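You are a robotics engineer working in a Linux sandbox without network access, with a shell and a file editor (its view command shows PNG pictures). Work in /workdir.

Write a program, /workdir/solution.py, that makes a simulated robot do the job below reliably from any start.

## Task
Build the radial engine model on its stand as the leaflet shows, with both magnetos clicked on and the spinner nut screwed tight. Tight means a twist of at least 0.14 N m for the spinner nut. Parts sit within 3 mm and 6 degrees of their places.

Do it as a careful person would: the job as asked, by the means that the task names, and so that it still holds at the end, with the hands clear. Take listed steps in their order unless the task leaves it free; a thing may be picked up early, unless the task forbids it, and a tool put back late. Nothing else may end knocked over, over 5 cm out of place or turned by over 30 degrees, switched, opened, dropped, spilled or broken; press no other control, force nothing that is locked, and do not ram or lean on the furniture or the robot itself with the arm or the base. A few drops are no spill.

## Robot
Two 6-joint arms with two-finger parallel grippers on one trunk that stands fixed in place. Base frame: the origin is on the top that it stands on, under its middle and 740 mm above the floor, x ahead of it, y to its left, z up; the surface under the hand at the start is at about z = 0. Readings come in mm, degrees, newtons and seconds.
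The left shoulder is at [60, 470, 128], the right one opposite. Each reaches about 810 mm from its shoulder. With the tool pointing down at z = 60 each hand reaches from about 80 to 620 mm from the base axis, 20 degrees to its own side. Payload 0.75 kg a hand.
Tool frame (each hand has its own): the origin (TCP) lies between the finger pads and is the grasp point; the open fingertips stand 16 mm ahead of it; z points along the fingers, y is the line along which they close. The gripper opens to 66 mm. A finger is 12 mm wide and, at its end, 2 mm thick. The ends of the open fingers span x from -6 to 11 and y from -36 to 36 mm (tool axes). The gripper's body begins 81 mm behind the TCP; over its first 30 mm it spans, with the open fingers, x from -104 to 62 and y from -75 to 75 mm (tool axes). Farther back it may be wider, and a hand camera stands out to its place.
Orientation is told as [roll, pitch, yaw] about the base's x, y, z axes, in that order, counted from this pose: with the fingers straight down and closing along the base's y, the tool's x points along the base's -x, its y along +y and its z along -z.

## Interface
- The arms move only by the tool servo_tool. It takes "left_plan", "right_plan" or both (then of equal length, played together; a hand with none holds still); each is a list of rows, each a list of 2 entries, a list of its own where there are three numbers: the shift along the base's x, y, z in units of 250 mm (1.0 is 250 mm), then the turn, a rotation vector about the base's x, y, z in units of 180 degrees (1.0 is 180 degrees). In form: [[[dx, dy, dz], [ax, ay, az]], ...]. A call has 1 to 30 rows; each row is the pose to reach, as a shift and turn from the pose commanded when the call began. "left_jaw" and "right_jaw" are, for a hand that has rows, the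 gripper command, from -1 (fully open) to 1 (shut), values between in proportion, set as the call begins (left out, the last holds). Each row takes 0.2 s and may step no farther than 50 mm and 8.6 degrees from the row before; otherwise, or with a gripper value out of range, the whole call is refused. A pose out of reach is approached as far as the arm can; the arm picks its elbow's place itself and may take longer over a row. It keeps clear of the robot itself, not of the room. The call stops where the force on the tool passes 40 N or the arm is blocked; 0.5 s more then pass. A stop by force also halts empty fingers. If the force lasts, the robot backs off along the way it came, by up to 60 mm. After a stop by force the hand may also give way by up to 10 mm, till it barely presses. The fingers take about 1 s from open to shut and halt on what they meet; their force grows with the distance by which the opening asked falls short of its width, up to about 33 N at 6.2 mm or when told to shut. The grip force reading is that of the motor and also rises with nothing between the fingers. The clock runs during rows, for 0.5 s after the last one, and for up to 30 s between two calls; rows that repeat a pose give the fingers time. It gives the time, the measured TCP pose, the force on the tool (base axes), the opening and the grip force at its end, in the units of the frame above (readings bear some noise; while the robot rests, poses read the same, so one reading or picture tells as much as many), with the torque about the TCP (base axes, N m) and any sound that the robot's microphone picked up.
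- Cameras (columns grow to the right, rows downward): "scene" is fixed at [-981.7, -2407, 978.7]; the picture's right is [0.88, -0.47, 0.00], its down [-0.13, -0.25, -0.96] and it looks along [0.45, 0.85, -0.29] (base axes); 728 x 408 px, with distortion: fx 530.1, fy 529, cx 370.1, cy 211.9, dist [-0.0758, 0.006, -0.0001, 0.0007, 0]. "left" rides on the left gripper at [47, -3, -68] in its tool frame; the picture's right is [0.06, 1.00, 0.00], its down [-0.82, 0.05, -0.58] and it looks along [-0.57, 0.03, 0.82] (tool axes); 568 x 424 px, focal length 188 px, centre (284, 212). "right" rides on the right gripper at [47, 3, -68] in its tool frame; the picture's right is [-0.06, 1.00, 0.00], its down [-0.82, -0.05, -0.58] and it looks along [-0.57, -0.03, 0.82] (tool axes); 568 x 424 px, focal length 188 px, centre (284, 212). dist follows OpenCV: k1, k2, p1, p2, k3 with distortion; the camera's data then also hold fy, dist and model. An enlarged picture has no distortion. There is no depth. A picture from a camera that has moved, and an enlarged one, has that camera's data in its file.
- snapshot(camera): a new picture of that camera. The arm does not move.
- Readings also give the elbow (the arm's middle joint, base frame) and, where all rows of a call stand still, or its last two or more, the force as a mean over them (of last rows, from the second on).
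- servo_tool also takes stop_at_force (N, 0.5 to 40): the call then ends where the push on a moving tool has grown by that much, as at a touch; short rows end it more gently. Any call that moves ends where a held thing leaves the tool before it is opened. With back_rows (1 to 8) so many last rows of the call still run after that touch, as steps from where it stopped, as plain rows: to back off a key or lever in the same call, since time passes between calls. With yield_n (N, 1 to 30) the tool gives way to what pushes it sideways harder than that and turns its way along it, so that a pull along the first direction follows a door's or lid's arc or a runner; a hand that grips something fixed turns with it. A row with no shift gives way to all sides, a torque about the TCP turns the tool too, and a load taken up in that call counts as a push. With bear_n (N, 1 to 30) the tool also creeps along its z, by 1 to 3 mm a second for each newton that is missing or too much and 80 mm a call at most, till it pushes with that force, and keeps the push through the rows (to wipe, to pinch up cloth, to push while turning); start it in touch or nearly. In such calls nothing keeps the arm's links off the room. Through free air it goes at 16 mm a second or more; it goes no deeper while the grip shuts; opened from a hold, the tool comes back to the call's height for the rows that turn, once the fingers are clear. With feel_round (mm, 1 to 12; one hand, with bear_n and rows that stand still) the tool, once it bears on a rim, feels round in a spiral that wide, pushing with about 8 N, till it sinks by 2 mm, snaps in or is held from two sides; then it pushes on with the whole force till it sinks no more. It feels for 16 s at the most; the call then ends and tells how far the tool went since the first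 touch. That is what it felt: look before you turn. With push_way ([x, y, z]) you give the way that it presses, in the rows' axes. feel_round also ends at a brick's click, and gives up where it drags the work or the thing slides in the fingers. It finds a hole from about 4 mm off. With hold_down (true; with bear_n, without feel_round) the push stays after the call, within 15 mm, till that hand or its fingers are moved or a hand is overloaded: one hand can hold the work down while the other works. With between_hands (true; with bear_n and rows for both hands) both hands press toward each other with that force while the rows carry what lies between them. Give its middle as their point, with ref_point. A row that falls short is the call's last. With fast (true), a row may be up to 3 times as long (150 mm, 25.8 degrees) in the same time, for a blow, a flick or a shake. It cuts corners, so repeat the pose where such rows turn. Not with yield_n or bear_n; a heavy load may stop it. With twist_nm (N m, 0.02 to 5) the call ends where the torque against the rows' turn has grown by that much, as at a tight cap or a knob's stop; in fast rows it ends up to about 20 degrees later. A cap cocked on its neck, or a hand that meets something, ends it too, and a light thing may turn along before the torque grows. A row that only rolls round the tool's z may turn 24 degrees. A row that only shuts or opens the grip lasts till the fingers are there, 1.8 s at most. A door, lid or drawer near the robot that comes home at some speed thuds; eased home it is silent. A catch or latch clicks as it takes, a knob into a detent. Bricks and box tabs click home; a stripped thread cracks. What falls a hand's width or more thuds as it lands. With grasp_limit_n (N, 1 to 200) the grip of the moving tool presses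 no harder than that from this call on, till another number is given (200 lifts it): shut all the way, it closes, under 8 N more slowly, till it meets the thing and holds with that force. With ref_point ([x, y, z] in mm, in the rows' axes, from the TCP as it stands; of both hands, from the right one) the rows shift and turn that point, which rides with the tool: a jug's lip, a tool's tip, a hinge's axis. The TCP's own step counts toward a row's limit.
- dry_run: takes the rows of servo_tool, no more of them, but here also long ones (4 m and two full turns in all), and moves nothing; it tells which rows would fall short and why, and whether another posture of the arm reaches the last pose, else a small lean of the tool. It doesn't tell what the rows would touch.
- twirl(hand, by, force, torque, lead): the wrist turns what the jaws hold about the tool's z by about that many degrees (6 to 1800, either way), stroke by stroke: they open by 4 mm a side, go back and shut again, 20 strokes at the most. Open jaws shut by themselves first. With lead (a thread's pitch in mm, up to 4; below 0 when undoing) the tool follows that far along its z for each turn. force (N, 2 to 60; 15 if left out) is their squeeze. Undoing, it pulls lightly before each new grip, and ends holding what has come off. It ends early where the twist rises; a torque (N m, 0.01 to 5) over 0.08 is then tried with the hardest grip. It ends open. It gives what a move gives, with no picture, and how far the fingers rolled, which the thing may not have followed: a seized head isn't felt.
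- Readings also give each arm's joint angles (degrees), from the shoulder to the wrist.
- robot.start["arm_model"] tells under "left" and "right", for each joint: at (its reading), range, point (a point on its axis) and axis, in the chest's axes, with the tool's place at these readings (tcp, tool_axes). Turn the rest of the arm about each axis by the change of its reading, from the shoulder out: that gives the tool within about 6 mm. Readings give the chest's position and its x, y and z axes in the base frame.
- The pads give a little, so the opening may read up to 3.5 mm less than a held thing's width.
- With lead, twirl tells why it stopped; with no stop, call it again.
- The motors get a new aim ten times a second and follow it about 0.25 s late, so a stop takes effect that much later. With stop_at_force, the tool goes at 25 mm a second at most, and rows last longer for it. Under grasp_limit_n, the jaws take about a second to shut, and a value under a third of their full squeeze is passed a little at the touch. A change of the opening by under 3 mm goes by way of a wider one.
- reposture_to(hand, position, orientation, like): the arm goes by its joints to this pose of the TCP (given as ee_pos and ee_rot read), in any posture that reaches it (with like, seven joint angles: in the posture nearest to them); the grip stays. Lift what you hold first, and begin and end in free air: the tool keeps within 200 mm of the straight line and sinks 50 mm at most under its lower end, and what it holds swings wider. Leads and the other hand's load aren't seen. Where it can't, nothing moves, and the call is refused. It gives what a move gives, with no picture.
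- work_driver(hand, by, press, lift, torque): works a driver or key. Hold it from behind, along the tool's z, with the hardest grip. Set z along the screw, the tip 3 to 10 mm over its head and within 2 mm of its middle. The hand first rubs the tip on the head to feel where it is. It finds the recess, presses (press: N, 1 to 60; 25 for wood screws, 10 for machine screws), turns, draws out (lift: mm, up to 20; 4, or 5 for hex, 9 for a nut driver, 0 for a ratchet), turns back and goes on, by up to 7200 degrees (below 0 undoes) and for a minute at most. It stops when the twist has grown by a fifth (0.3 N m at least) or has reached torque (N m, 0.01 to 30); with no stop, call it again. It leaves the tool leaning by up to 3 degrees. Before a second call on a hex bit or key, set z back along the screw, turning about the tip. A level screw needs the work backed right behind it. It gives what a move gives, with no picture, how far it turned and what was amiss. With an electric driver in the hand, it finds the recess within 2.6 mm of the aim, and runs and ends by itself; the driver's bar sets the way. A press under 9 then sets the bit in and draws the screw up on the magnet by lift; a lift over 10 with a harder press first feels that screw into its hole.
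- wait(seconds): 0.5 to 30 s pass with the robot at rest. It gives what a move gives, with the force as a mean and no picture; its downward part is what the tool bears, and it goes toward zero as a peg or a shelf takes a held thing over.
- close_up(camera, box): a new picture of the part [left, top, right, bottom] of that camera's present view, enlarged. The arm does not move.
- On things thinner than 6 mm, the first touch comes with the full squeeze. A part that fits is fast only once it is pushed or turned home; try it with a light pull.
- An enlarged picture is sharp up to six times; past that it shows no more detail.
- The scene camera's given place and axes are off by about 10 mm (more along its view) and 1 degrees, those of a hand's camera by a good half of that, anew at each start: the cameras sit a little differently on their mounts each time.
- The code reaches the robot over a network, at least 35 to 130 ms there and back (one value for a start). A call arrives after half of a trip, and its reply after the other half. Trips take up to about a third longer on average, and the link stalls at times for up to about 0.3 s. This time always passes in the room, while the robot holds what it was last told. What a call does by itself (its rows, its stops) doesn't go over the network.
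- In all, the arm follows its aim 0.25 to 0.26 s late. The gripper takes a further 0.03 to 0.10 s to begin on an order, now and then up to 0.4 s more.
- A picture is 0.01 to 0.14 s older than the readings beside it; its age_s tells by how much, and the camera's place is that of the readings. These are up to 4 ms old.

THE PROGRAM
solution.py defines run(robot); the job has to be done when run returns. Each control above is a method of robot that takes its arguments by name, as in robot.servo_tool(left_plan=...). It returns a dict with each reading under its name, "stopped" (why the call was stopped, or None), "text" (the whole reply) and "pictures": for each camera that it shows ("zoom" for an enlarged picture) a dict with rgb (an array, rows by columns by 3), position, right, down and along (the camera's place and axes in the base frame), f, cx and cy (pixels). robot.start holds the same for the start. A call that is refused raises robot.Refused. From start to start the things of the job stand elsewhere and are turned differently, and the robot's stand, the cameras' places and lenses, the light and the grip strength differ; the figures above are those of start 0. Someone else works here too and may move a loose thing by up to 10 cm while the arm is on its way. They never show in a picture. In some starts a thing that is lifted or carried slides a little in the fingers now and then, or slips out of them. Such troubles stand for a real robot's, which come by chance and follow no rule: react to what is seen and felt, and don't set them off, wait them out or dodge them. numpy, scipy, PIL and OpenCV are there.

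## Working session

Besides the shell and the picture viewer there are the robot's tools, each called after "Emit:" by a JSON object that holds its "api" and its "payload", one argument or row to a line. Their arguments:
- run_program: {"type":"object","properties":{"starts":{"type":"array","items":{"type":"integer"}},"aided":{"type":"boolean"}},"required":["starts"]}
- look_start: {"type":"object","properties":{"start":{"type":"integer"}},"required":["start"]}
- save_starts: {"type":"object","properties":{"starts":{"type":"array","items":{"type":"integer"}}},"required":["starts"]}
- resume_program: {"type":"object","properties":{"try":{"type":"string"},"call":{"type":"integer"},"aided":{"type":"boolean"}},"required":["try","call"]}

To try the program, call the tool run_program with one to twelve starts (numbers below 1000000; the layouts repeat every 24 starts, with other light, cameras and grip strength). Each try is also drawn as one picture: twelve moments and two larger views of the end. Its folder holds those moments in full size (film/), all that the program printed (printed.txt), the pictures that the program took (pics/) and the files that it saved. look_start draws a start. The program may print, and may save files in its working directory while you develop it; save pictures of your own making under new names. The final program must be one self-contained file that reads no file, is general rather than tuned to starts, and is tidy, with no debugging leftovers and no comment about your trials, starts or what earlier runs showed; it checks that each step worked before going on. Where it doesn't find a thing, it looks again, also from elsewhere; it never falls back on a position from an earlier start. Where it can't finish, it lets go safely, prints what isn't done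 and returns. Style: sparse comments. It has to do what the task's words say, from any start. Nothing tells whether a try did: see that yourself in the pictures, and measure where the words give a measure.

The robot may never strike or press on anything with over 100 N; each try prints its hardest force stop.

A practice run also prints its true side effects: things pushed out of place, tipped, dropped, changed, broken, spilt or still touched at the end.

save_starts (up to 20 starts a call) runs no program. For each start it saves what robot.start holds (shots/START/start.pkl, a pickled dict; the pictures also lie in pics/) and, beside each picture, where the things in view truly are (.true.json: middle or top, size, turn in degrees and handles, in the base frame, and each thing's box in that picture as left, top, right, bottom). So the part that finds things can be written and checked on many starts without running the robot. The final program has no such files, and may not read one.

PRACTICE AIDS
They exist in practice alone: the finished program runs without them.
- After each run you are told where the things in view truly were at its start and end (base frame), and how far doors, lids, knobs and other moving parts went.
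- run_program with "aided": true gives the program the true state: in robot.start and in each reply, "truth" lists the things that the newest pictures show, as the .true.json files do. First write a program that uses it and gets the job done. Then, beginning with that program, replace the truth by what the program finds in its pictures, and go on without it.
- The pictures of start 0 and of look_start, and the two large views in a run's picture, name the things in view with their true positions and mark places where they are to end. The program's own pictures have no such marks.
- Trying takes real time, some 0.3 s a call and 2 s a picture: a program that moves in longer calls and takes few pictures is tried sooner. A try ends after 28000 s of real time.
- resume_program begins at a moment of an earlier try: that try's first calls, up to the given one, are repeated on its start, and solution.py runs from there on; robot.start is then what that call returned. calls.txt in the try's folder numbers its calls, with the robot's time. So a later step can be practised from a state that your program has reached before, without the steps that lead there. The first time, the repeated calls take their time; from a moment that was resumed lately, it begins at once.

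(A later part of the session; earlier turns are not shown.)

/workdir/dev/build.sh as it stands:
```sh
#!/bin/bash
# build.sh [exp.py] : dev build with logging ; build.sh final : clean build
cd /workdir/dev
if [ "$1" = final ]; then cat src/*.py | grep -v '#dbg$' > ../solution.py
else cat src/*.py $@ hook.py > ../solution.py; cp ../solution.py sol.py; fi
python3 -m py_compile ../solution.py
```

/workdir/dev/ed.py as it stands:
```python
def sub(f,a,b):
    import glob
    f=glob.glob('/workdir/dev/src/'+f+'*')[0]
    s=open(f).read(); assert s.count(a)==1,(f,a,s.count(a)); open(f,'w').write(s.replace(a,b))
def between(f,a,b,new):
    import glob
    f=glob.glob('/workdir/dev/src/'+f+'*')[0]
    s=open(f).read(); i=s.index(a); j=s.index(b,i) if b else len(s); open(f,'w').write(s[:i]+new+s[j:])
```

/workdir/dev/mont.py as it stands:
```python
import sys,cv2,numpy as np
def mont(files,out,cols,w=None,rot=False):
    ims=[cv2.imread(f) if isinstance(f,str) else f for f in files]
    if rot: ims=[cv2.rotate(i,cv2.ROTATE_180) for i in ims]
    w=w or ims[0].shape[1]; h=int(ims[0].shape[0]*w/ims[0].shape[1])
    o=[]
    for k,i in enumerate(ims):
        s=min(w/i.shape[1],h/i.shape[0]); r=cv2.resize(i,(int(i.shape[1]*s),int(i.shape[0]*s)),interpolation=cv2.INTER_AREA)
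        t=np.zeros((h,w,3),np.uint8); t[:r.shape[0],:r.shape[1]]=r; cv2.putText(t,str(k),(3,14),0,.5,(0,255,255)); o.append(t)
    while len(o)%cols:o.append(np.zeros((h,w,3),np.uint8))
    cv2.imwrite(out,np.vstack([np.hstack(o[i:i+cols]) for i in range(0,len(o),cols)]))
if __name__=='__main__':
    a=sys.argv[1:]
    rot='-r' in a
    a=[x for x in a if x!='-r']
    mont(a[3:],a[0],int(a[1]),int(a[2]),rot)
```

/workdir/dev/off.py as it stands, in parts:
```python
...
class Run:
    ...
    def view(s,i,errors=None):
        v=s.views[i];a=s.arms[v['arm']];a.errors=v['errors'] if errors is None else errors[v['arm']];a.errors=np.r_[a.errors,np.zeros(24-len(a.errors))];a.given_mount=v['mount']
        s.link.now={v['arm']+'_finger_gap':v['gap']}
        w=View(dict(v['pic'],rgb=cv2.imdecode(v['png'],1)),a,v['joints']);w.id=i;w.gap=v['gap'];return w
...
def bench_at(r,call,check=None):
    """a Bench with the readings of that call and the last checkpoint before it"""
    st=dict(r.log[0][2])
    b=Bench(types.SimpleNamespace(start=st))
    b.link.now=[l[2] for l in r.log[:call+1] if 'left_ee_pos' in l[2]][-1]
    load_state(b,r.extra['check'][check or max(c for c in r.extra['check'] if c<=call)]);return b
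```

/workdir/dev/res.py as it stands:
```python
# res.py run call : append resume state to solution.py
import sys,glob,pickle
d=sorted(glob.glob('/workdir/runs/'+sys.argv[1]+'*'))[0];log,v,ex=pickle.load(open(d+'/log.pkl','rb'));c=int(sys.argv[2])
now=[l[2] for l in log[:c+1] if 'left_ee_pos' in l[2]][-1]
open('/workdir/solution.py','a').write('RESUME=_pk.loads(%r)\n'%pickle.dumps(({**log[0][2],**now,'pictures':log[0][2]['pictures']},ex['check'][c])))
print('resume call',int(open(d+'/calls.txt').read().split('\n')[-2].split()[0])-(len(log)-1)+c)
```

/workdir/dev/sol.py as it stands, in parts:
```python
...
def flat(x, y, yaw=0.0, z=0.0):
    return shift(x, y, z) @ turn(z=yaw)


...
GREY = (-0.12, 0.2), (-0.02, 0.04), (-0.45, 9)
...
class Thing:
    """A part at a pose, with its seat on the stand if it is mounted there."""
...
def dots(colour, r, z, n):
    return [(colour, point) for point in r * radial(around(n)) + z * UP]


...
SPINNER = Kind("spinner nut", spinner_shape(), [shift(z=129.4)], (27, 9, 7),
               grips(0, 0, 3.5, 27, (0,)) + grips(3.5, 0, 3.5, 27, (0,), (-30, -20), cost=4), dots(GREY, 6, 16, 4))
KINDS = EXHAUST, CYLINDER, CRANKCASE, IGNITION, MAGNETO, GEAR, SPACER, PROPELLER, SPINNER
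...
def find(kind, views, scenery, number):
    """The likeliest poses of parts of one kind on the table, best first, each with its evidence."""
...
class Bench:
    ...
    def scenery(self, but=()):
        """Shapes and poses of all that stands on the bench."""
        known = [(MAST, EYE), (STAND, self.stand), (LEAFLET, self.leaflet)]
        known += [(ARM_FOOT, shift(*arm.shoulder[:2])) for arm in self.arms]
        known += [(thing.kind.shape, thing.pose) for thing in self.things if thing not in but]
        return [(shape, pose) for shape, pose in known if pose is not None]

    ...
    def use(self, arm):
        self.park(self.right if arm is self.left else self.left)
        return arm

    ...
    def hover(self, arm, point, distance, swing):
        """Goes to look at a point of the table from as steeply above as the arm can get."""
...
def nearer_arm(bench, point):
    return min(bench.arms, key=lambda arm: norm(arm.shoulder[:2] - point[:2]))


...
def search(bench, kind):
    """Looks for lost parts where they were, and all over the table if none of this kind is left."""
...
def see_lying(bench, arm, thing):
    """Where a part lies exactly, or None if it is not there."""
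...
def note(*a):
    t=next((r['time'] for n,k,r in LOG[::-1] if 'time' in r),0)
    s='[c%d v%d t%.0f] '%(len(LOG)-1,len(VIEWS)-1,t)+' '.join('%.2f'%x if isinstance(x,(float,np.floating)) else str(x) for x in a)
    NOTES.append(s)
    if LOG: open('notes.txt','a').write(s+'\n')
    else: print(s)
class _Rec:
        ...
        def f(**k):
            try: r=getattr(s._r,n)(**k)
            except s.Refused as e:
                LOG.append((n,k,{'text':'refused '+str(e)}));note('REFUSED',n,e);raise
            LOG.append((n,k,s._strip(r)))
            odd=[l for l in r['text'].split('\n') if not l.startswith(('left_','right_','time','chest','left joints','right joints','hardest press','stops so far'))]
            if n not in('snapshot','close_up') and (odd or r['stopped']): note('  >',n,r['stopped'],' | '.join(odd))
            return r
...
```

View /tmp/m.png

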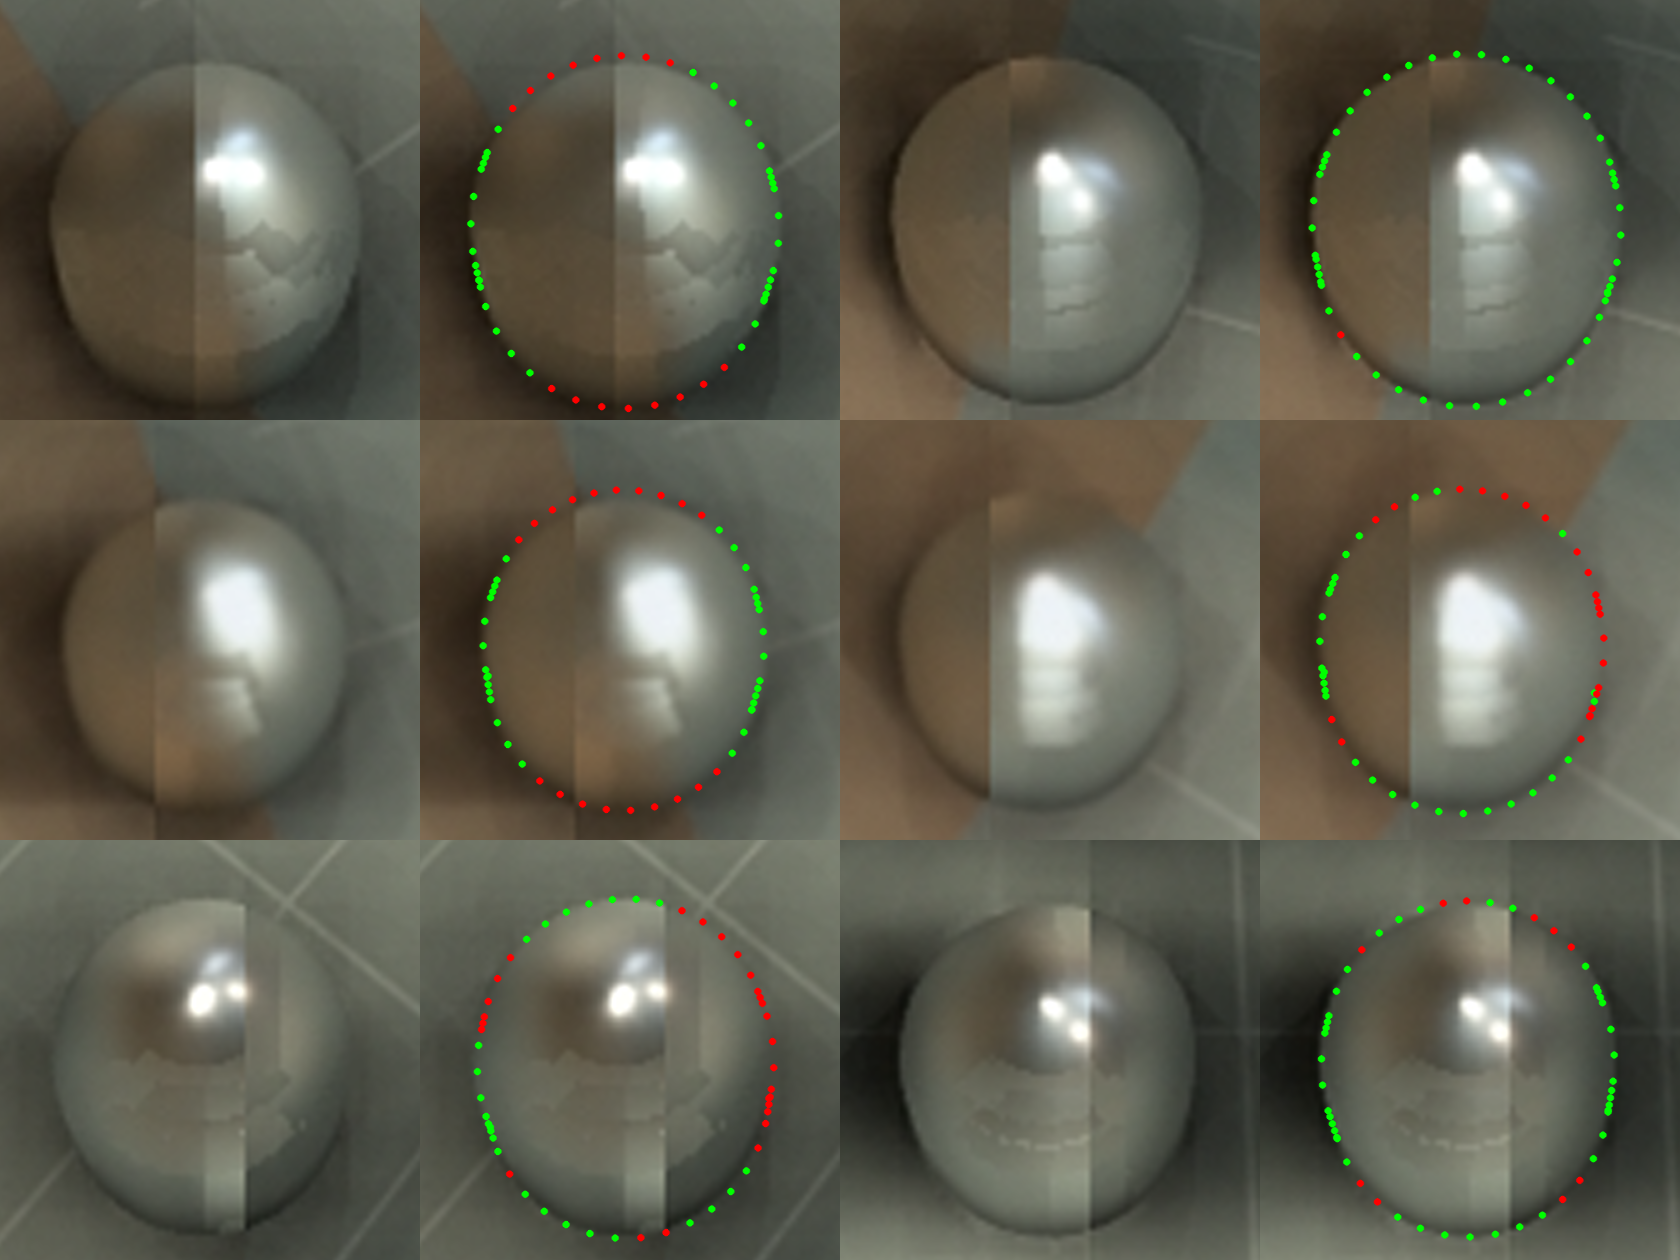

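```bash
cd /workdir/dev && for k in 'lying spinner nut' 'lying gear housing' 'seated spinner nut' 'lying brass spacer' 'lying magneto'; do echo $k: $(grep -h -o "$k [0-9.]*" ../runs/02[6-9]*/notes.txt | awk '{print $NF}' | sort -n | head -14); done; echo held: $(grep -h -o "held spinner nut [0-9.]* [0-9.]*" ../runs/02[6-9]*/notes.txt | awk '{print $NF}' | sort -n | head -20); cat > t11.py <<'E'
# spinner detection in the first survey of recorded runs
from off import *
import time
sol.note=lambda *a:None
CH=(-0.12,0.45),(-0.08,0.04),(-0.6,9)
for d in sorted(sum((glob.glob('/workdir/runs/'+a+'*') for a in sys.argv[1:]),[])):
    r=Run(d);N=open(d+'/notes.txt').read();v=int(re.search(r' v(\d+) t\d+\] leaflet',N)[1]);c=min(r.extra['check'])
    b=bench_at(r,c);b.things=[t for t in b.things if t.kind is not SPINNER];views=[r.view(i) for i in range(v-9,v+1)];views=[w for w in views if w.size[0]>600]
    m=re.search(r'PICK spinner nut.*?\[([^\]]*)\]',N);o=[]
    for col in(GREY,CH):
        SPINNER.spots=dots(col,6,16,4);t=time.time();f=find(SPINNER,views,b.scenery(),1)
        o.append(' '.join('%.2f(%d %d)'%(s,*p[:2,3]) for s,p in f[:4])+' %.0fs'%(time.time()-t))
    print(d[-11:],m and np.array(m[1].split(),float).round(),' | '.join(o),flush=True)
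E
(python3 t11.py 026 027 > /tmp/p0.txt 2>&1 & python3 t11.py 029 > /tmp/p1.txt 2>&1; wait); cat /tmp/p[01].txt
```

```text
lying spinner nut: 0.34 0.35 0.36 0.36 0.36 0.38 0.42 0.42 0.49 0.51 0.52 0.52 0.52 0.53
lying gear housing: 0.50 0.52 0.53 0.53 0.54 0.55 0.57 0.57 0.58 0.59 0.60 0.61 0.63 0.65
seated spinner nut: 0.41 0.41 0.44 0.46 0.48 0.49 0.49 0.50 0.50 0.51 0.52 0.53 0.55 0.56
lying brass spacer: 0.51 0.51 0.52 0.53 0.60 0.60 0.62 0.62 0.62 0.65 0.66 0.67 0.67 0.69
lying magneto: 0.56 0.61 0.61 0.63 0.64 0.64 0.65 0.65 0.66 0.66 0.67 0.69 0.69 0.70
held: 0.37 0.39 0.41 0.41 0.42 0.42 0.44 0.45 0.45 0.47 0.47 0.48 0.49 0.49 0.50 0.50 0.51 0.51 0.51 0.52
026_start22 [291. 288.] 0.57(290 288) 0.27(487 -385) 0.06(410 -447) 0.01(279 172) 4s | 0.69(290 288) 0.12(511 -198) 0.07(440 -18) 0.07(205 -291) 4s
026_start25 [318. 479.] 0.61(317 478) 0.25(479 -332) 0.21(239 -394) 0.18(479 -378) 4s | 0.70(317 478) 0.27(479 -332) 0.18(208 -304) 0.18(479 -378) 4s
026_start31 None 0.42(193 400) 0.26(484 -332) 0.18(413 -404) 0.17(485 -448) 4s | 0.45(193 400) 0.27(484 -332) 0.13(449 -304) 0.11(505 -304) 5s
026_start32 [281. 434.] 0.58(281 434) 0.29(478 -242) 0.22(478 -393) 0.18(228 -305) 5s | 0.58(281 434) 0.29(478 -242) 0.17(176 435) 0.14(159 -49) 5s
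026_start33 None 0.47(315 289) 0.26(483 -330) 0.19(413 -402) 0.08(464 107) 5s | 0.47(315 289) 0.28(483 -331) 0.16(172 433) 0.16(505 -301) 5s
026_start34 [208. 491.] 0.36(207 491) 0.24(473 -332) 0.12(401 -403) 0.11(421 -304) 3s | 0.39(207 491) 0.25(473 -332) 0.13(509 -303) 0.13(330 -57) 5s
026_start36 [295. 156.] 0.58(295 156) 0.27(481 -388) 0.14(409 -455) 0.14(483 -422) 3s | 0.63(295 156) 0.27(481 -388) 0.19(415 -128) 0.11(485 -208) 4s
/026_start6 [353. 439.] 0.53(353 438) 0.30(432 -383) 0.25(359 -450) 0.05(338 -76) 4s | 0.53(353 438) 0.30(432 -383) 0.25(359 -450) 0.22(125 -248) 4s
027_start13 [402. 329.] 0.51(402 329) 0.29(483 -331) 0.11(310 -303) 0.05(245 -302) 4s | 0.54(402 329) 0.29(483 -331) 0.19(174 431) 0.14(338 -25) 4s
027_start14 [422. 422.] 0.54(422 421) 0.18(483 -388) 0.10(101 -221) 0.08(216 120) 4s | 0.65(422 421) 0.19(483 -388) 0.13(158 -228) 0.12(103 -219) 3s
027_start15 [444. 337.] 0.45(444 336) 0.22(474 -383) 0.19(403 -452) 0.16(473 -428) 3s | 0.46(444 336) 0.24(475 -384) 0.19(403 -452) 0.12(232 -181) 3s
027_start16 [286. 414.] 0.55(286 414) 0.32(486 -386) 0.14(484 -429) 0.10(410 -451) 2s | 0.68(286 414) 0.16(484 -394) 0.10(262 224) 0.09(206 -257) 3s
027_start21 [185. 455.] 0.52(184 455) 0.25(484 -335) 0.20(485 -381) 0.19(483 -460) 2s | 0.59(184 455) 0.20(485 -381) 0.14(447 -307) 0.14(512 -307) 3s
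027_start31 [194. 401.] 0.47(193 400) 0.25(483 -332) 0.18(484 -448) 0.17(243 -393) 2s | 0.50(193 400) 0.25(483 -332) 0.18(347 463) 0.18(378 464) 3s
027_start33 [316. 290.] 0.44(316 289) 0.27(484 -331) 0.25(487 -377) 0.11(340 -17) 3s | 0.44(316 289) 0.27(484 -331) 0.16(502 -301) 0.16(172 435) 3s
027_start36 [296. 156.] 0.61(295 155) 0.33(481 -388) 0.16(409 -455) 0.14(415 -128) 3s | 0.66(295 155) 0.33(481 -388) 0.17(415 -128) 0.12(484 -209) 3s
029_start42 [433. 521.] 0.61(432 521) 0.26(478 -334) 0.18(479 -379) 0.09(408 -406) 3s | 0.73(432 521) 0.26(478 -333) 0.14(500 -306) 0.12(175 -190) 5s
029_start48 [476. 561.] 0.71(475 560) 0.24(480 -238) 0.22(482 -383) 0.17(480 -348) 3s | 0.73(475 560) 0.24(480 -238) 0.19(481 -388) 0.11(166 -125) 5s
029_start49 [318. 477.] 0.47(318 477) 0.25(478 -333) 0.12(483 -378) 0.11(278 -306) 4s | 0.48(318 477) 0.26(478 -333) 0.15(500 -306) 0.14(177 439) 5s
029_start50 [157. 370.] 0.59(157 369) 0.26(473 -335) 0.19(473 -453) 0.14(473 -361) 4s | 0.61(157 369) 0.28(473 -335) 0.17(498 -308) 0.15(172 431) 5s
029_start51 [484. 384.] 0.42(483 384) 0.30(475 -290) 0.17(474 -440) 0.12(318 -258) 4s | 0.44(483 384) 0.30(475 -290) 0.19(169 434) 0.11(273 -148) 5s
029_start52 None 0.31(483 -383) 0.25(397 397) 0.15(413 -465) 0.14(482 -427) 3s | 0.39(397 397) 0.35(483 -383) 0.20(213 -252) 0.17(175 96) 5s
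029_start53 [440. 435.] 0.46(439 434) 0.26(477 -333) 0.18(477 -449) 0.16(479 -377) 4s | 0.49(439 434) 0.27(477 -333) 0.20(129 -228) 0.15(284 223) 4s
029_start59 [372. 303.] 0.40(372 303) 0.30(482 -333) 0.16(488 -358) 0.12(482 -420) 3s | 0.60(372 303) 0.30(482 -333) 0.07(197 -197) 0.06(340 -49) 4s
029_start65 None 0.30(490 -282) 0.27(479 505) 0.22(492 -431) 0.16(419 -352) 3s | 0.35(479 505) 0.31(490 -282) 0.22(492 -439) 0.17(179 447) 4s
029_start68 [553. 461.] 0.44(553 460) 0.26(479 -333) 0.13(258 -402) 0.13(374 -305) 3s | 0.50(553 460) 0.14(204 -230) 0.13(505 -305) 0.10(175 130) 3s
```

```bash
cd /workdir/dev && cat > /tmp/e.py <<'E'
from ed import *
sub('27','''BLUE = ''','''CHROME = (-0.12, 0.45), (-0.08, 0.04), (-0.6, 9)  # it mirrors the mat and the wood
BLUE = ''')
sub('27','dots(GREY, 6, 16, 4)','dots(CHROME, 6, 16, 4)')
E
PYTHONPATH=. python3 /tmp/e.py; cat > x5.py <<'E'

def build(bench):
    y=bench.leaflet[1,3]
    for xy in ((480,504) if y>100 else (397,397) if y<50 else (372,303),(bench.leaflet[0,3]-55,y-417),(bench.leaflet[0,3]-55,y-570 if y>100 else y-470)):
        arm=bench.use(nearer_arm(bench,np.array(xy)))
        for far,swing in((110,-40),(110,40),(70,0)):
            if bench.hover(arm,np.r_[xy,0],far,swing): note(xy,far,swing);see_lying(bench,arm,Thing(SPINNER,flat(*xy)))
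E
./build.sh x5.py; python3 - <<'E'
from off import *
for n in('029_start65','029_start52'):print(min(Run(n).extra['check']))
E
python3 res.py 029_start65 105; cd /workdir/dev;  awk -F'[c ]' '$2>=590 && $2<=640' ../runs/029_start59/notes.txt | grep -v -E 'settle|  stand' | cut -c1-150 | tail -22; awk -F'[c ]' '$2>=821' ../runs/029_start59/notes.txt | grep -v -E 'settle' | cut -c1-150 | head -24
```

```text
105
111
resume call 105
[c594 v159 t1130]   lower 24.00 [ 0.55  0.8  34.08  0.08 -0.77  0.26] [ 5.9 10.7  6.1] 16.60
[c595 v160 t1130]   held brass spacer 16.60 0.67 [-0.01  0.    0.02 -0.03 -0.01  0.01]
[c595 v160 t1130]   down brass spacer 34.06 [ 0.57  0.81 34.06  0.11 -0.77  0.26]
[c597 v161 t1132]   held brass spacer 16.60 0.62 [-0.02 -0.01  0.04  0.1  -0.03 -0.03]
[c602 v162 t1145]   lower 24.00 [ 0.33  0.02 22.96 -0.03 -0.01  0.13] [ 5.4 13.4  2.1] 16.60
[c603 v162 t1147]   lower 9.00 [-0.26  0.14  6.35 -0.04  0.08  0.34] [ 6.6 12.9  1.3] 16.60
[c604 v162 t1149]   lower -3.00 [-0.08 -0.08 -0.14 -0.2  -0.43  0.41] [4.6 9.7 4.8] 16.60
[c605 v163 t1149]   held brass spacer 16.60 0.63 [ 0.11  0.   -0.13 -0.02  0.44  0.01]
[c605 v163 t1149]   down brass spacer -0.05 [-0.29 -0.08 -0.05 -0.19  0.02  0.41]
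[c609 v164 t1154]   seated brass spacer 0.63 [-0.76 -0.1  -0.14 -0.19 -0.22  0.  ]
[c609 v164 t1154] PICK propeller 0.86 left 0.31 [496.63  84.49] 
[c612 v165 t1164]   lying propeller 0.75 [ 0.66 -0.17 -0.6   0.05  0.09 -0.18]
[c617 v165 t1177]   grasp [ 0.62  1.3   0.03 -0.17 -0.06 -0.08] [ 2.7   0.37  3.45  0.24  0.64 -0.07] 26.60 33.5
[c619 v166 t1180]   held propeller 26.60 0.74 [ 0.55  0.25 -0.68  0.1  -0.    0.23]
[c619 v166 t1180] DELIVER 0.17 [334.97  65.72 115.4 ]
[c622 v167 t1184]   held propeller 26.60 0.67 [-0.12 -0.15  0.22  0.99 -0.14  0.03]
[c627 v168 t1199]   lower 12.00 [ 0.67 -0.11 12.08  0.04 -0.22 -0.15] [-0.8 -0.4  2.1] 26.60
[c628 v168 t1200]   lower -3.00 [ 0.36  0.34 -0.1   0.06 -0.44 -0.04] [ 1.2 -1.4 10.2] 26.60
[c629 v169 t1200]   held propeller 26.60 0.59 [ 0.15  0.08 -0.29 -0.51  0.39 -0.44]
[c629 v169 t1200]   down propeller 0.16 [0.1  0.35 0.16 0.26 0.1  0.48]
[c633 v170 t1205]   seated propeller 0.64 [ 0.32  0.06  0.39 -0.    0.11  0.44]
[c821 v206 t1348] exhaust ring []
[c821 v206 t1348] cylinder []
[c821 v206 t1348] front crankcase []
[c821 v206 t1348] ignition ring []
[c821 v206 t1348] propeller []
[c821 v206 t1348] magneto []
[c821 v206 t1348] brass spacer []
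[c821 v206 t1348] gear housing []
[c821 v206 t1348] spinner nut [(0.4, array([372., 303.])), (0.28, array([ 482., -342.]))]
[c821 v206 t1348] PICK spinner nut 1.09 left 0.00 [371.9  303.02] 
[c824 v207 t1357]   lying spinner nut 0.38 [ 0.57  0.58 -0.44 -0.03 -0.07 -1.37]
[c828 v207 t1366]   grasp [ 0.32 -0.66  0.16  0.06  0.17  0.13] [ 1.14  0.05  1.29 -0.15  0.17  0.22] 25.10 32.9
[c830 v208 t1368]   held spinner nut 25.10 0.42 [ 0.08  0.1  -0.   -0.51  0.27 -0.02]
[c830 v208 t1368] DELIVER 1.14 [334.67  66.81 129.4 ]
[c832 v209 t1374]   stand (0.43206188, 839) 0.69 [ 0.89 -0.08  0.33 -0.19  0.02 -0.09]
[c835 v210 t1377]   held spinner nut 25.10 0.52 [-0.26  0.12  0.57  1.01  0.48 -0.09]
[c836 v211 t1377]   stand (0.43553984, 826) 0.68 [-0.29  0.03  0.13 -0.18  0.07 -0.02]
[c843 v211 t1403]   lower 4.00 [ 0.02  0.55  6.89 -0.1   0.08  0.18] [ 1. -2.  9.] 24.90
[c844 v212 t1403]   held spinner nut 24.90 0.52 [-0.44 -0.01 -0.32  0.21  0.68 -0.01]
[c844 v212 t1403]   down spinner nut 7.19 [ 0.37  0.5   7.19 -0.31  0.76  0.2 ]
[c847 v212 t1416]   lower 11.98 [ 0.44  0.23  6.29 -0.23 -0.41 -0.05] [ -5.4   6.7 -10. ] 24.90
[c848 v212 t1417]   lower 5.98 [ 0.47  0.23  6.28 -0.23 -0.51 -0.06] [-3.7  1.5  1.9] 24.90
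[c857 v213 t1438]   stand (0.307539, 971) 0.59 [ 0.68  0.93  0.65  0.18 -0.17 -0.03]
[c858 v214 t1438]   seated spinner nut 0.58 [ 0.25  0.72  1.23 -0.11  0.37  0.01]
```

Emit:
{"api": "resume_program", "payload": {
  "try": "029_start65",
  "call": 105
}}

```text
start 65: the program ran to its end; ended at 181 s after 20 calls; force stops 0; side effects: none; picture: runs/030_start65/film.png
truly, at the start (base frame, mm): engine stand middle [344.0, 123.0, 69.0], turned -87.0 degrees; exhaust ring middle [430.0, -80.0, 6.0], turned -90.0 degrees; engine cylinder middle [134.0, 68.0, 15.0], turned 77.0 degrees; engine cylinder middle [108.0, 338.0, 15.0], turned -74.0 degrees; engine cylinder middle [229.0, 467.0, 15.0], turned -19.0 degrees; engine cylinder middle [389.0, 266.0, 15.0], turned 0.0 degrees; engine cylinder middle [459.0, 343.0, 15.0], turned 15.0 degrees; engine cylinder middle [590.0, 457.0, 15.0], turned 174.0 degrees; engine cylinder middle [147.0, 221.0, 15.0], turned 45.0 degrees; engine cylinder middle [327.0, 536.0, 15.0], turned 142.0 degrees; engine cylinder middle [462.0, 425.0, 15.0], turned -133.0 degrees; front crankcase middle [259.0, -38.0, 15.0], turned -92.0 degrees; ignition ring middle [242.0, -152.0, 10.0], turned -92.0 degrees; gear housing middle [307.0, 311.0, 11.0], turned 118.0 degrees; brass spacer middle [630.0, -137.0, 6.0], turned 129.0 degrees; wooden propeller middle [475.0, 172.0, 7.0], turned -89.0 degrees
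truly, at the end (base frame, mm): engine stand middle [344.0, 123.0, 69.0], turned -87.0 degrees; exhaust ring middle [430.0, -80.0, 6.0], turned -90.0 degrees; engine cylinder middle [134.0, 68.0, 15.0], turned 77.0 degrees; engine cylinder middle [108.0, 338.0, 15.0], turned -74.0 degrees; engine cylinder middle [229.0, 467.0, 15.0], turned -19.0 degrees; engine cylinder middle [389.0, 266.0, 15.0], turned 0.0 degrees; engine cylinder middle [459.0, 343.0, 15.0], turned 15.0 degrees; engine cylinder middle [590.0, 457.0, 15.0], turned 174.0 degrees; engine cylinder middle [147.0, 221.0, 15.0], turned 45.0 degrees; engine cylinder middle [327.0, 536.0, 15.0], turned 142.0 degrees; engine cylinder middle [462.0, 425.0, 15.0], turned -133.0 degrees; front crankcase middle [259.0, -38.0, 15.0], turned -92.0 degrees; ignition ring middle [242.0, -152.0, 10.0], turned -92.0 degrees; gear housing middle [307.0, 311.0, 11.0], turned 118.0 degrees; brass spacer middle [630.0, -137.0, 6.0], turned 129.0 degrees; wooden propeller middle [475.0, 172.0, 7.0], turned -89.0 degrees
```

```bash
cd /workdir/dev; ls; ls ../runs | tail -15; grep -E 'lying|\(' ../runs/030_start65/notes.txt | cut -c1-260 | tail -40; cat x5.py
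```

```text
a1.py
a10.py
a11.py
a12.py
a13.py
a2.py
a3.py
a4.py
a5.py
a6.py
a7.py
a7b.py
a8.py
a9.py
bak
base0.py
bias.py
build.sh
cases
d1.py
d2.py
e1.py
e2.py
ed.py
hook.py
lay.png
lay.py
lint.py
m.png
m2.png
models.py
mont.py
o1.txt
o11.pkl
o12.pkl
o2.txt
o6.pkl
off.py
p1.py
plot.py
res.py
sh.py
shape0.py
sol.py
src
st.py
sumr.sh
t.py
t1.py
t10.py
t11.py
t2.py
t3.py
t4.py
t5.py
t6.py
t7.py
t8.py
t9.py
x1.py
x2.py
x3.py
x4.py
x5.py
027_start31
027_start33
027_start36
028_start21
029_start42
029_start48
029_start49
029_start50
029_start51
029_start52
029_start53
029_start59
029_start65
029_start68
030_start65
[c1 v-1 t148] (480, 504) 110 -40
[c2 v0 t148]   lying spinner nut 0.63 [-0.59 -0.05 -0.36 -0.05 -0.08 -0.93]
[c3 v0 t153] (480, 504) 110 40
[c4 v1 t153]   lying spinner nut 0.56 [-0.26 -0.14  0.02  0.01 -0.03  1.35]
[c5 v1 t155] (480, 504) 70 0
[c6 v2 t155]   lying spinner nut 0.68 [-0.96 -0.35 -0.35 -0.02 -0.01 -3.49]
[c8 v2 t162] (489.9596863984626, -284.13118314711977) 110 -40
[c9 v3 t162]   lying spinner nut 0.32 [ 0.23  0.74 -0.6   0.   -0.01 -0.28]
[c10 v3 t165] (489.9596863984626, -284.13118314711977) 110 40
[c11 v4 t165]   lying spinner nut 0.22 [-1.48  0.92  1.22  0.03  0.07 -3.9 ]
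[c12 v4 t168] (489.9596863984626, -284.13118314711977) 70 0
[c13 v5 t168]   lying spinner nut 0.26 [-1.61  0.55 -0.04 -0.01 -0.05  0.01]
[c14 v5 t172] (489.9596863984626, -437.13118314711977) 110 -40
[c15 v6 t172]   lying spinner nut 0.27 [-1.6  -3.08  0.48 -0.03  0.02  2.01]
[c16 v6 t176] (489.9596863984626, -437.13118314711977) 110 40
[c17 v7 t176]   lying spinner nut 0.24 [ 1.03 -1.93  0.24  0.   -0.01  0.  ]
[c18 v7 t178] (489.9596863984626, -437.13118314711977) 70 0
[c19 v8 t178]   lying spinner nut 0.24 [-1.98 -3.7   1.17  0.03  0.07  0.1 ]

def build(bench):
    y=bench.leaflet[1,3]
    for xy in ((480,504) if y>100 else (397,397) if y<50 else (372,303),(bench.leaflet[0,3]-55,y-417),(bench.leaflet[0,3]-55,y-570 if y>100 else y-470)):
        arm=bench.use(nearer_arm(bench,np.array(xy)))
        for far,swing in((110,-40),(110,40),(70,0)):
            if bench.hover(arm,np.r_[xy,0],far,swing): note(xy,far,swing);see_lying(bench,arm,Thing(SPINNER,flat(*xy)))
```

```bash
cd /workdir/dev; wc -l src/*; cat src/70_survey.py
```

```text
   84 src/10_geom.py
  121 src/20_shape.py
  144 src/25_parts.py
   98 src/27_kinds.py
  172 src/30_view.py
  159 src/35_find.py
  255 src/40_arm.py
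  193 src/60_bench.py
  112 src/65_calib.py
  148 src/70_survey.py
  118 src/75_plan.py
  374 src/80_work.py
 1978 total


# ---------------------------------------------------------------- keeping track of things

SURVEY = (("left", 170, 70), ("left", 150, 290), ("left", 400, 250), ("left", 480, 470), ("left", 230, 470),
          ("right", 540, -240), ("right", 400, -60), ("right", 170, -60), ("right", 140, -230), ("right", 330, -290))
PLAIN_TO_FAINT = EXHAUST, CYLINDER, CRANKCASE, IGNITION, PROPELLER, MAGNETO, SPACER, GEAR, SPINNER
LIKELY, SEEN, CLEAR = 0.24, 0.3, 0.4  # degrees of evidence
HELD, HELD_NUT = (3, 0.6, 3, 2, 6, 2), (3, 0.6, 1.5, 1, 1.5, 2)
STANDING, SEATED = (2, 2, 0.6, 0.1, 0.1, 1.5), (1, 1, 1, 1, 1, 3)


def nearer_arm(bench, point):
    return min(bench.arms, key=lambda arm: norm(arm.shoulder[:2] - point[:2]))


def take_stock(bench, kind, views):
    """Adds the parts of a kind that the views show and that are still missing; doubtful ones get a closer look."""
    missing = len(kind.seats) - sum(thing.kind is kind for thing in bench.things)
    found = find(kind, views, bench.scenery(), missing) if missing else []
    note(kind.name, [(round(float(s), 2), p[:2, 3].round()) for s, p in found[:missing + 1]])  #dbg
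    rival = found[missing][0] if len(found) > missing else 0
    sure = []
    for score, pose in found[:missing + 2]:
        if score > max(CLEAR, rival + 0.12):
            sure.append((1 + score, pose))
        elif score > LIKELY and sum(s > 0.55 for s, _ in sure) < missing:
            arm = bench.use(nearer_arm(bench, pose[:3, 3]))
            closer = [view for swing in (-25, 25) for view in bench.scan(arm, pose[:3, 3], 110, swing)]
            again = [(s, p) for s, p in find(kind, closer, bench.scenery(), 1) if norm((p - pose)[:2, 3]) < 20]
            note("  closer", [(round(float(s), 2), p[:2, 3].round()) for s, p in again])  #dbg
            sure += [(s, p) for s, p in again[:1] if s > CLEAR]
    bench.things += [Thing(kind, pose) for _, pose in sorted(sure, key=lambda guess: -guess[0])[:missing]]


def survey(bench, swing=0):
    views = [view for name, *point in SURVEY for view in bench.scan(bench.use(getattr(bench, name)), point, 240, swing)]
    if bench.leaflet is None:
        bench.leaflet = find_leaflet(views)
        bench.wall = find_wall([view for view in views if view.arm is bench.left], bench.wall)
    for kind in PLAIN_TO_FAINT:
        take_stock(bench, kind, views)


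def search(bench, kind):
    """Looks for lost parts where they were, and all over the table if none of this kind is left."""
    while bench.lost:
        thing = bench.lost.pop()
        point = thing.pose[:3, 3]
        arm = bench.use(nearer_arm(bench, point))
        take_stock(bench, thing.kind, [view for swing in (-35, 35) for view in bench.scan(arm, point, 190, swing)])
    for swing in (45, -45):
        if not bench.loose(kind):
            survey(bench, swing)


def see_lying(bench, arm, thing):
    """Where a part lies exactly, or None if it is not there."""
    kind, scenery = thing.kind, bench.scenery([thing])
    view = arm.look(widened(kind.shape, thing.pose, 10))
    yaws = range(-21, 22, 3) if kind.period and not kind.marks else (0,)
    poses = hunt(view, kind.shape, [thing.pose @ turn(z=yaw) for yaw in yaws], lattice(12, 0.6), scenery)
    poses = [fit_lying([view], kind, pose, scenery, (5, 3, 2, 1.5)) for pose in poses[:3]]
    scores = [evidence(view, kind, pose, scenery)[0] for pose in poses]
    if poses: note("  lying", kind.name, max(scores), untwist(inv(thing.pose) @ poses[np.argmax(scores)]))  #dbg
    if poses: show(view, kind.shape, poses[np.argmax(scores)])  #dbg
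    return poses[np.argmax(scores)] if max(scores, default=0) > SEEN else None


def check_held(bench, arm):
    if arm.held and arm.gap < 2:
        thing, arm.held = arm.held, None
        thing.pose = arm.pose() @ arm.hold
        bench.lose(thing)
        raise Trouble(f"the {thing.kind.name} is not in the fingers")


def see_held(bench, arm, seat=None):
    """Measures how the part sits in the fingers."""
    check_held(bench, arm)
    kind, others = arm.held.kind, [(bench.model(), bench.stand)]
    view = arm.look(widened(kind.shape, arm.pose() @ arm.hold, 8))
    about, expected = view.tool @ shift(*PAD), view.tool @ arm.hold
    tilts = [(0, pitch) for pitch in range(-30, 31, 3)] + list(itertools.product((-16, -8, 8, 16), range(-12, 13, 6)))
    poses = [about @ turn(*tilt) @ inv(about) @ expected for tilt in tilts]
    poses += [expected @ turn(z=yaw) for yaw in range(-12, 13, 3) if yaw and kind.period]
    steps, slack = lattice(7, 0.5) @ about[:3, [0, 2, 1]].T, HELD_NUT if kind is SPINNER else HELD
    score, pose = pin_down(view, kind, expected, poses, steps, slack, others, seat, about)
    note("  held", kind.name, arm.gap, score, untwist(inv(about) @ pose @ inv(expected) @ about))  #dbg
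    show(view, kind.shape, pose, others)  #dbg
    if score > LIKELY:
        arm.hold = inv(view.tool) @ pose


def locate_stand(bench, arm):
    model = bench.model()
    view = arm.look(moved(bench.stand, model.corners))
    others = [(arm.held.kind.shape, view.tool @ arm.hold)] if arm.held else []
    fit = Fit([view], model, bench.stand, STANDING, (4, 2.5, 1.5, 1), others)
    if view.match(model, fit.pose, others)[0] < SEEN:
        view, places = arm.look_wide(), [shift(*step) @ bench.stand for step in lattice(100, 40)]
        for pose in hunt(view, model, places, lattice(20, 2), others)[:1]:
            fit = Fit([view], model, pose, LYING, (5, 3, 2, 1.5, 1), others)
    note("  stand", view.match(model, fit.pose, others), fit.quality, untwist(inv(bench.stand) @ fit.pose))  #dbg
    show(view, model, fit.pose, others)  #dbg
    if view.match(model, fit.pose, others)[0] < LIKELY:
        return None
    bench.move_stand(flat(*fit.pose[:2, 3], yaw_of(fit.pose)))
    return fit.pose


def see_stand(bench, arm):
    """The stand's pose as this hand sees it from where it is; failing that, it is sought from above."""
    pose = locate_stand(bench, arm)
    if pose is None:
        for swing in (40, -40):
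            if bench.hover(arm, bench.stand[:3, 3], 260, swing) and locate_stand(bench, arm) is not None:
                break
        raise Trouble("the stand is not where it was")
    return pose


def locate_seated(bench, arm, thing):
    """Where a part that was let go sits on the stand, or None if it does not show from here."""
    kind, model = thing.kind, bench.model([thing])
    view = arm.look(np.vstack([moved(bench.stand, model.corners), moved(thing.pose, kind.shape.corners)]))
    stand = Fit([view], model, bench.stand, STANDING, (4, 2.5, 1.5, 1), [(kind.shape, thing.pose)]).pose
    expected, seat = stand @ inv(bench.stand) @ thing.pose, stand @ kind.seats[0]
    poses = [expected @ shift(z=z) for z in range(0, kind.entry + 1, 3)]
    poses += [expected @ twist([0, 0, abs(angle) / 3, *angle * axis])
              for angle in (-12, -6, 6, 12) for axis in np.eye(3) if kind.period]
    score, pose = pin_down(view, kind, expected, poses, lattice(3, 0.75), SEATED, [(model, stand)], seat)
    note("  seated", kind.name, score, untwist(inv(expected) @ pose))  #dbg
    show(view, kind.shape, pose, [(model, stand)])  #dbg
    return bench.stand @ inv(stand) @ pose if score > SEEN else None


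def sightings(bench, arm, thing):
    """The poses at which a part shows on the stand: from here, then from other places."""
    for swing in (0, 60, -60):
        if not swing or bench.hover(arm, thing.pose[:3, 3], 215, swing):
            pose = locate_seated(bench, arm, thing)
            if pose is not None:
                yield pose


def widened(shape, pose, by):
    return (moved(pose, shape.corners)[:, None] + by * np.vstack([np.eye(3), -np.eye(3)])).reshape(-1, 3)
```

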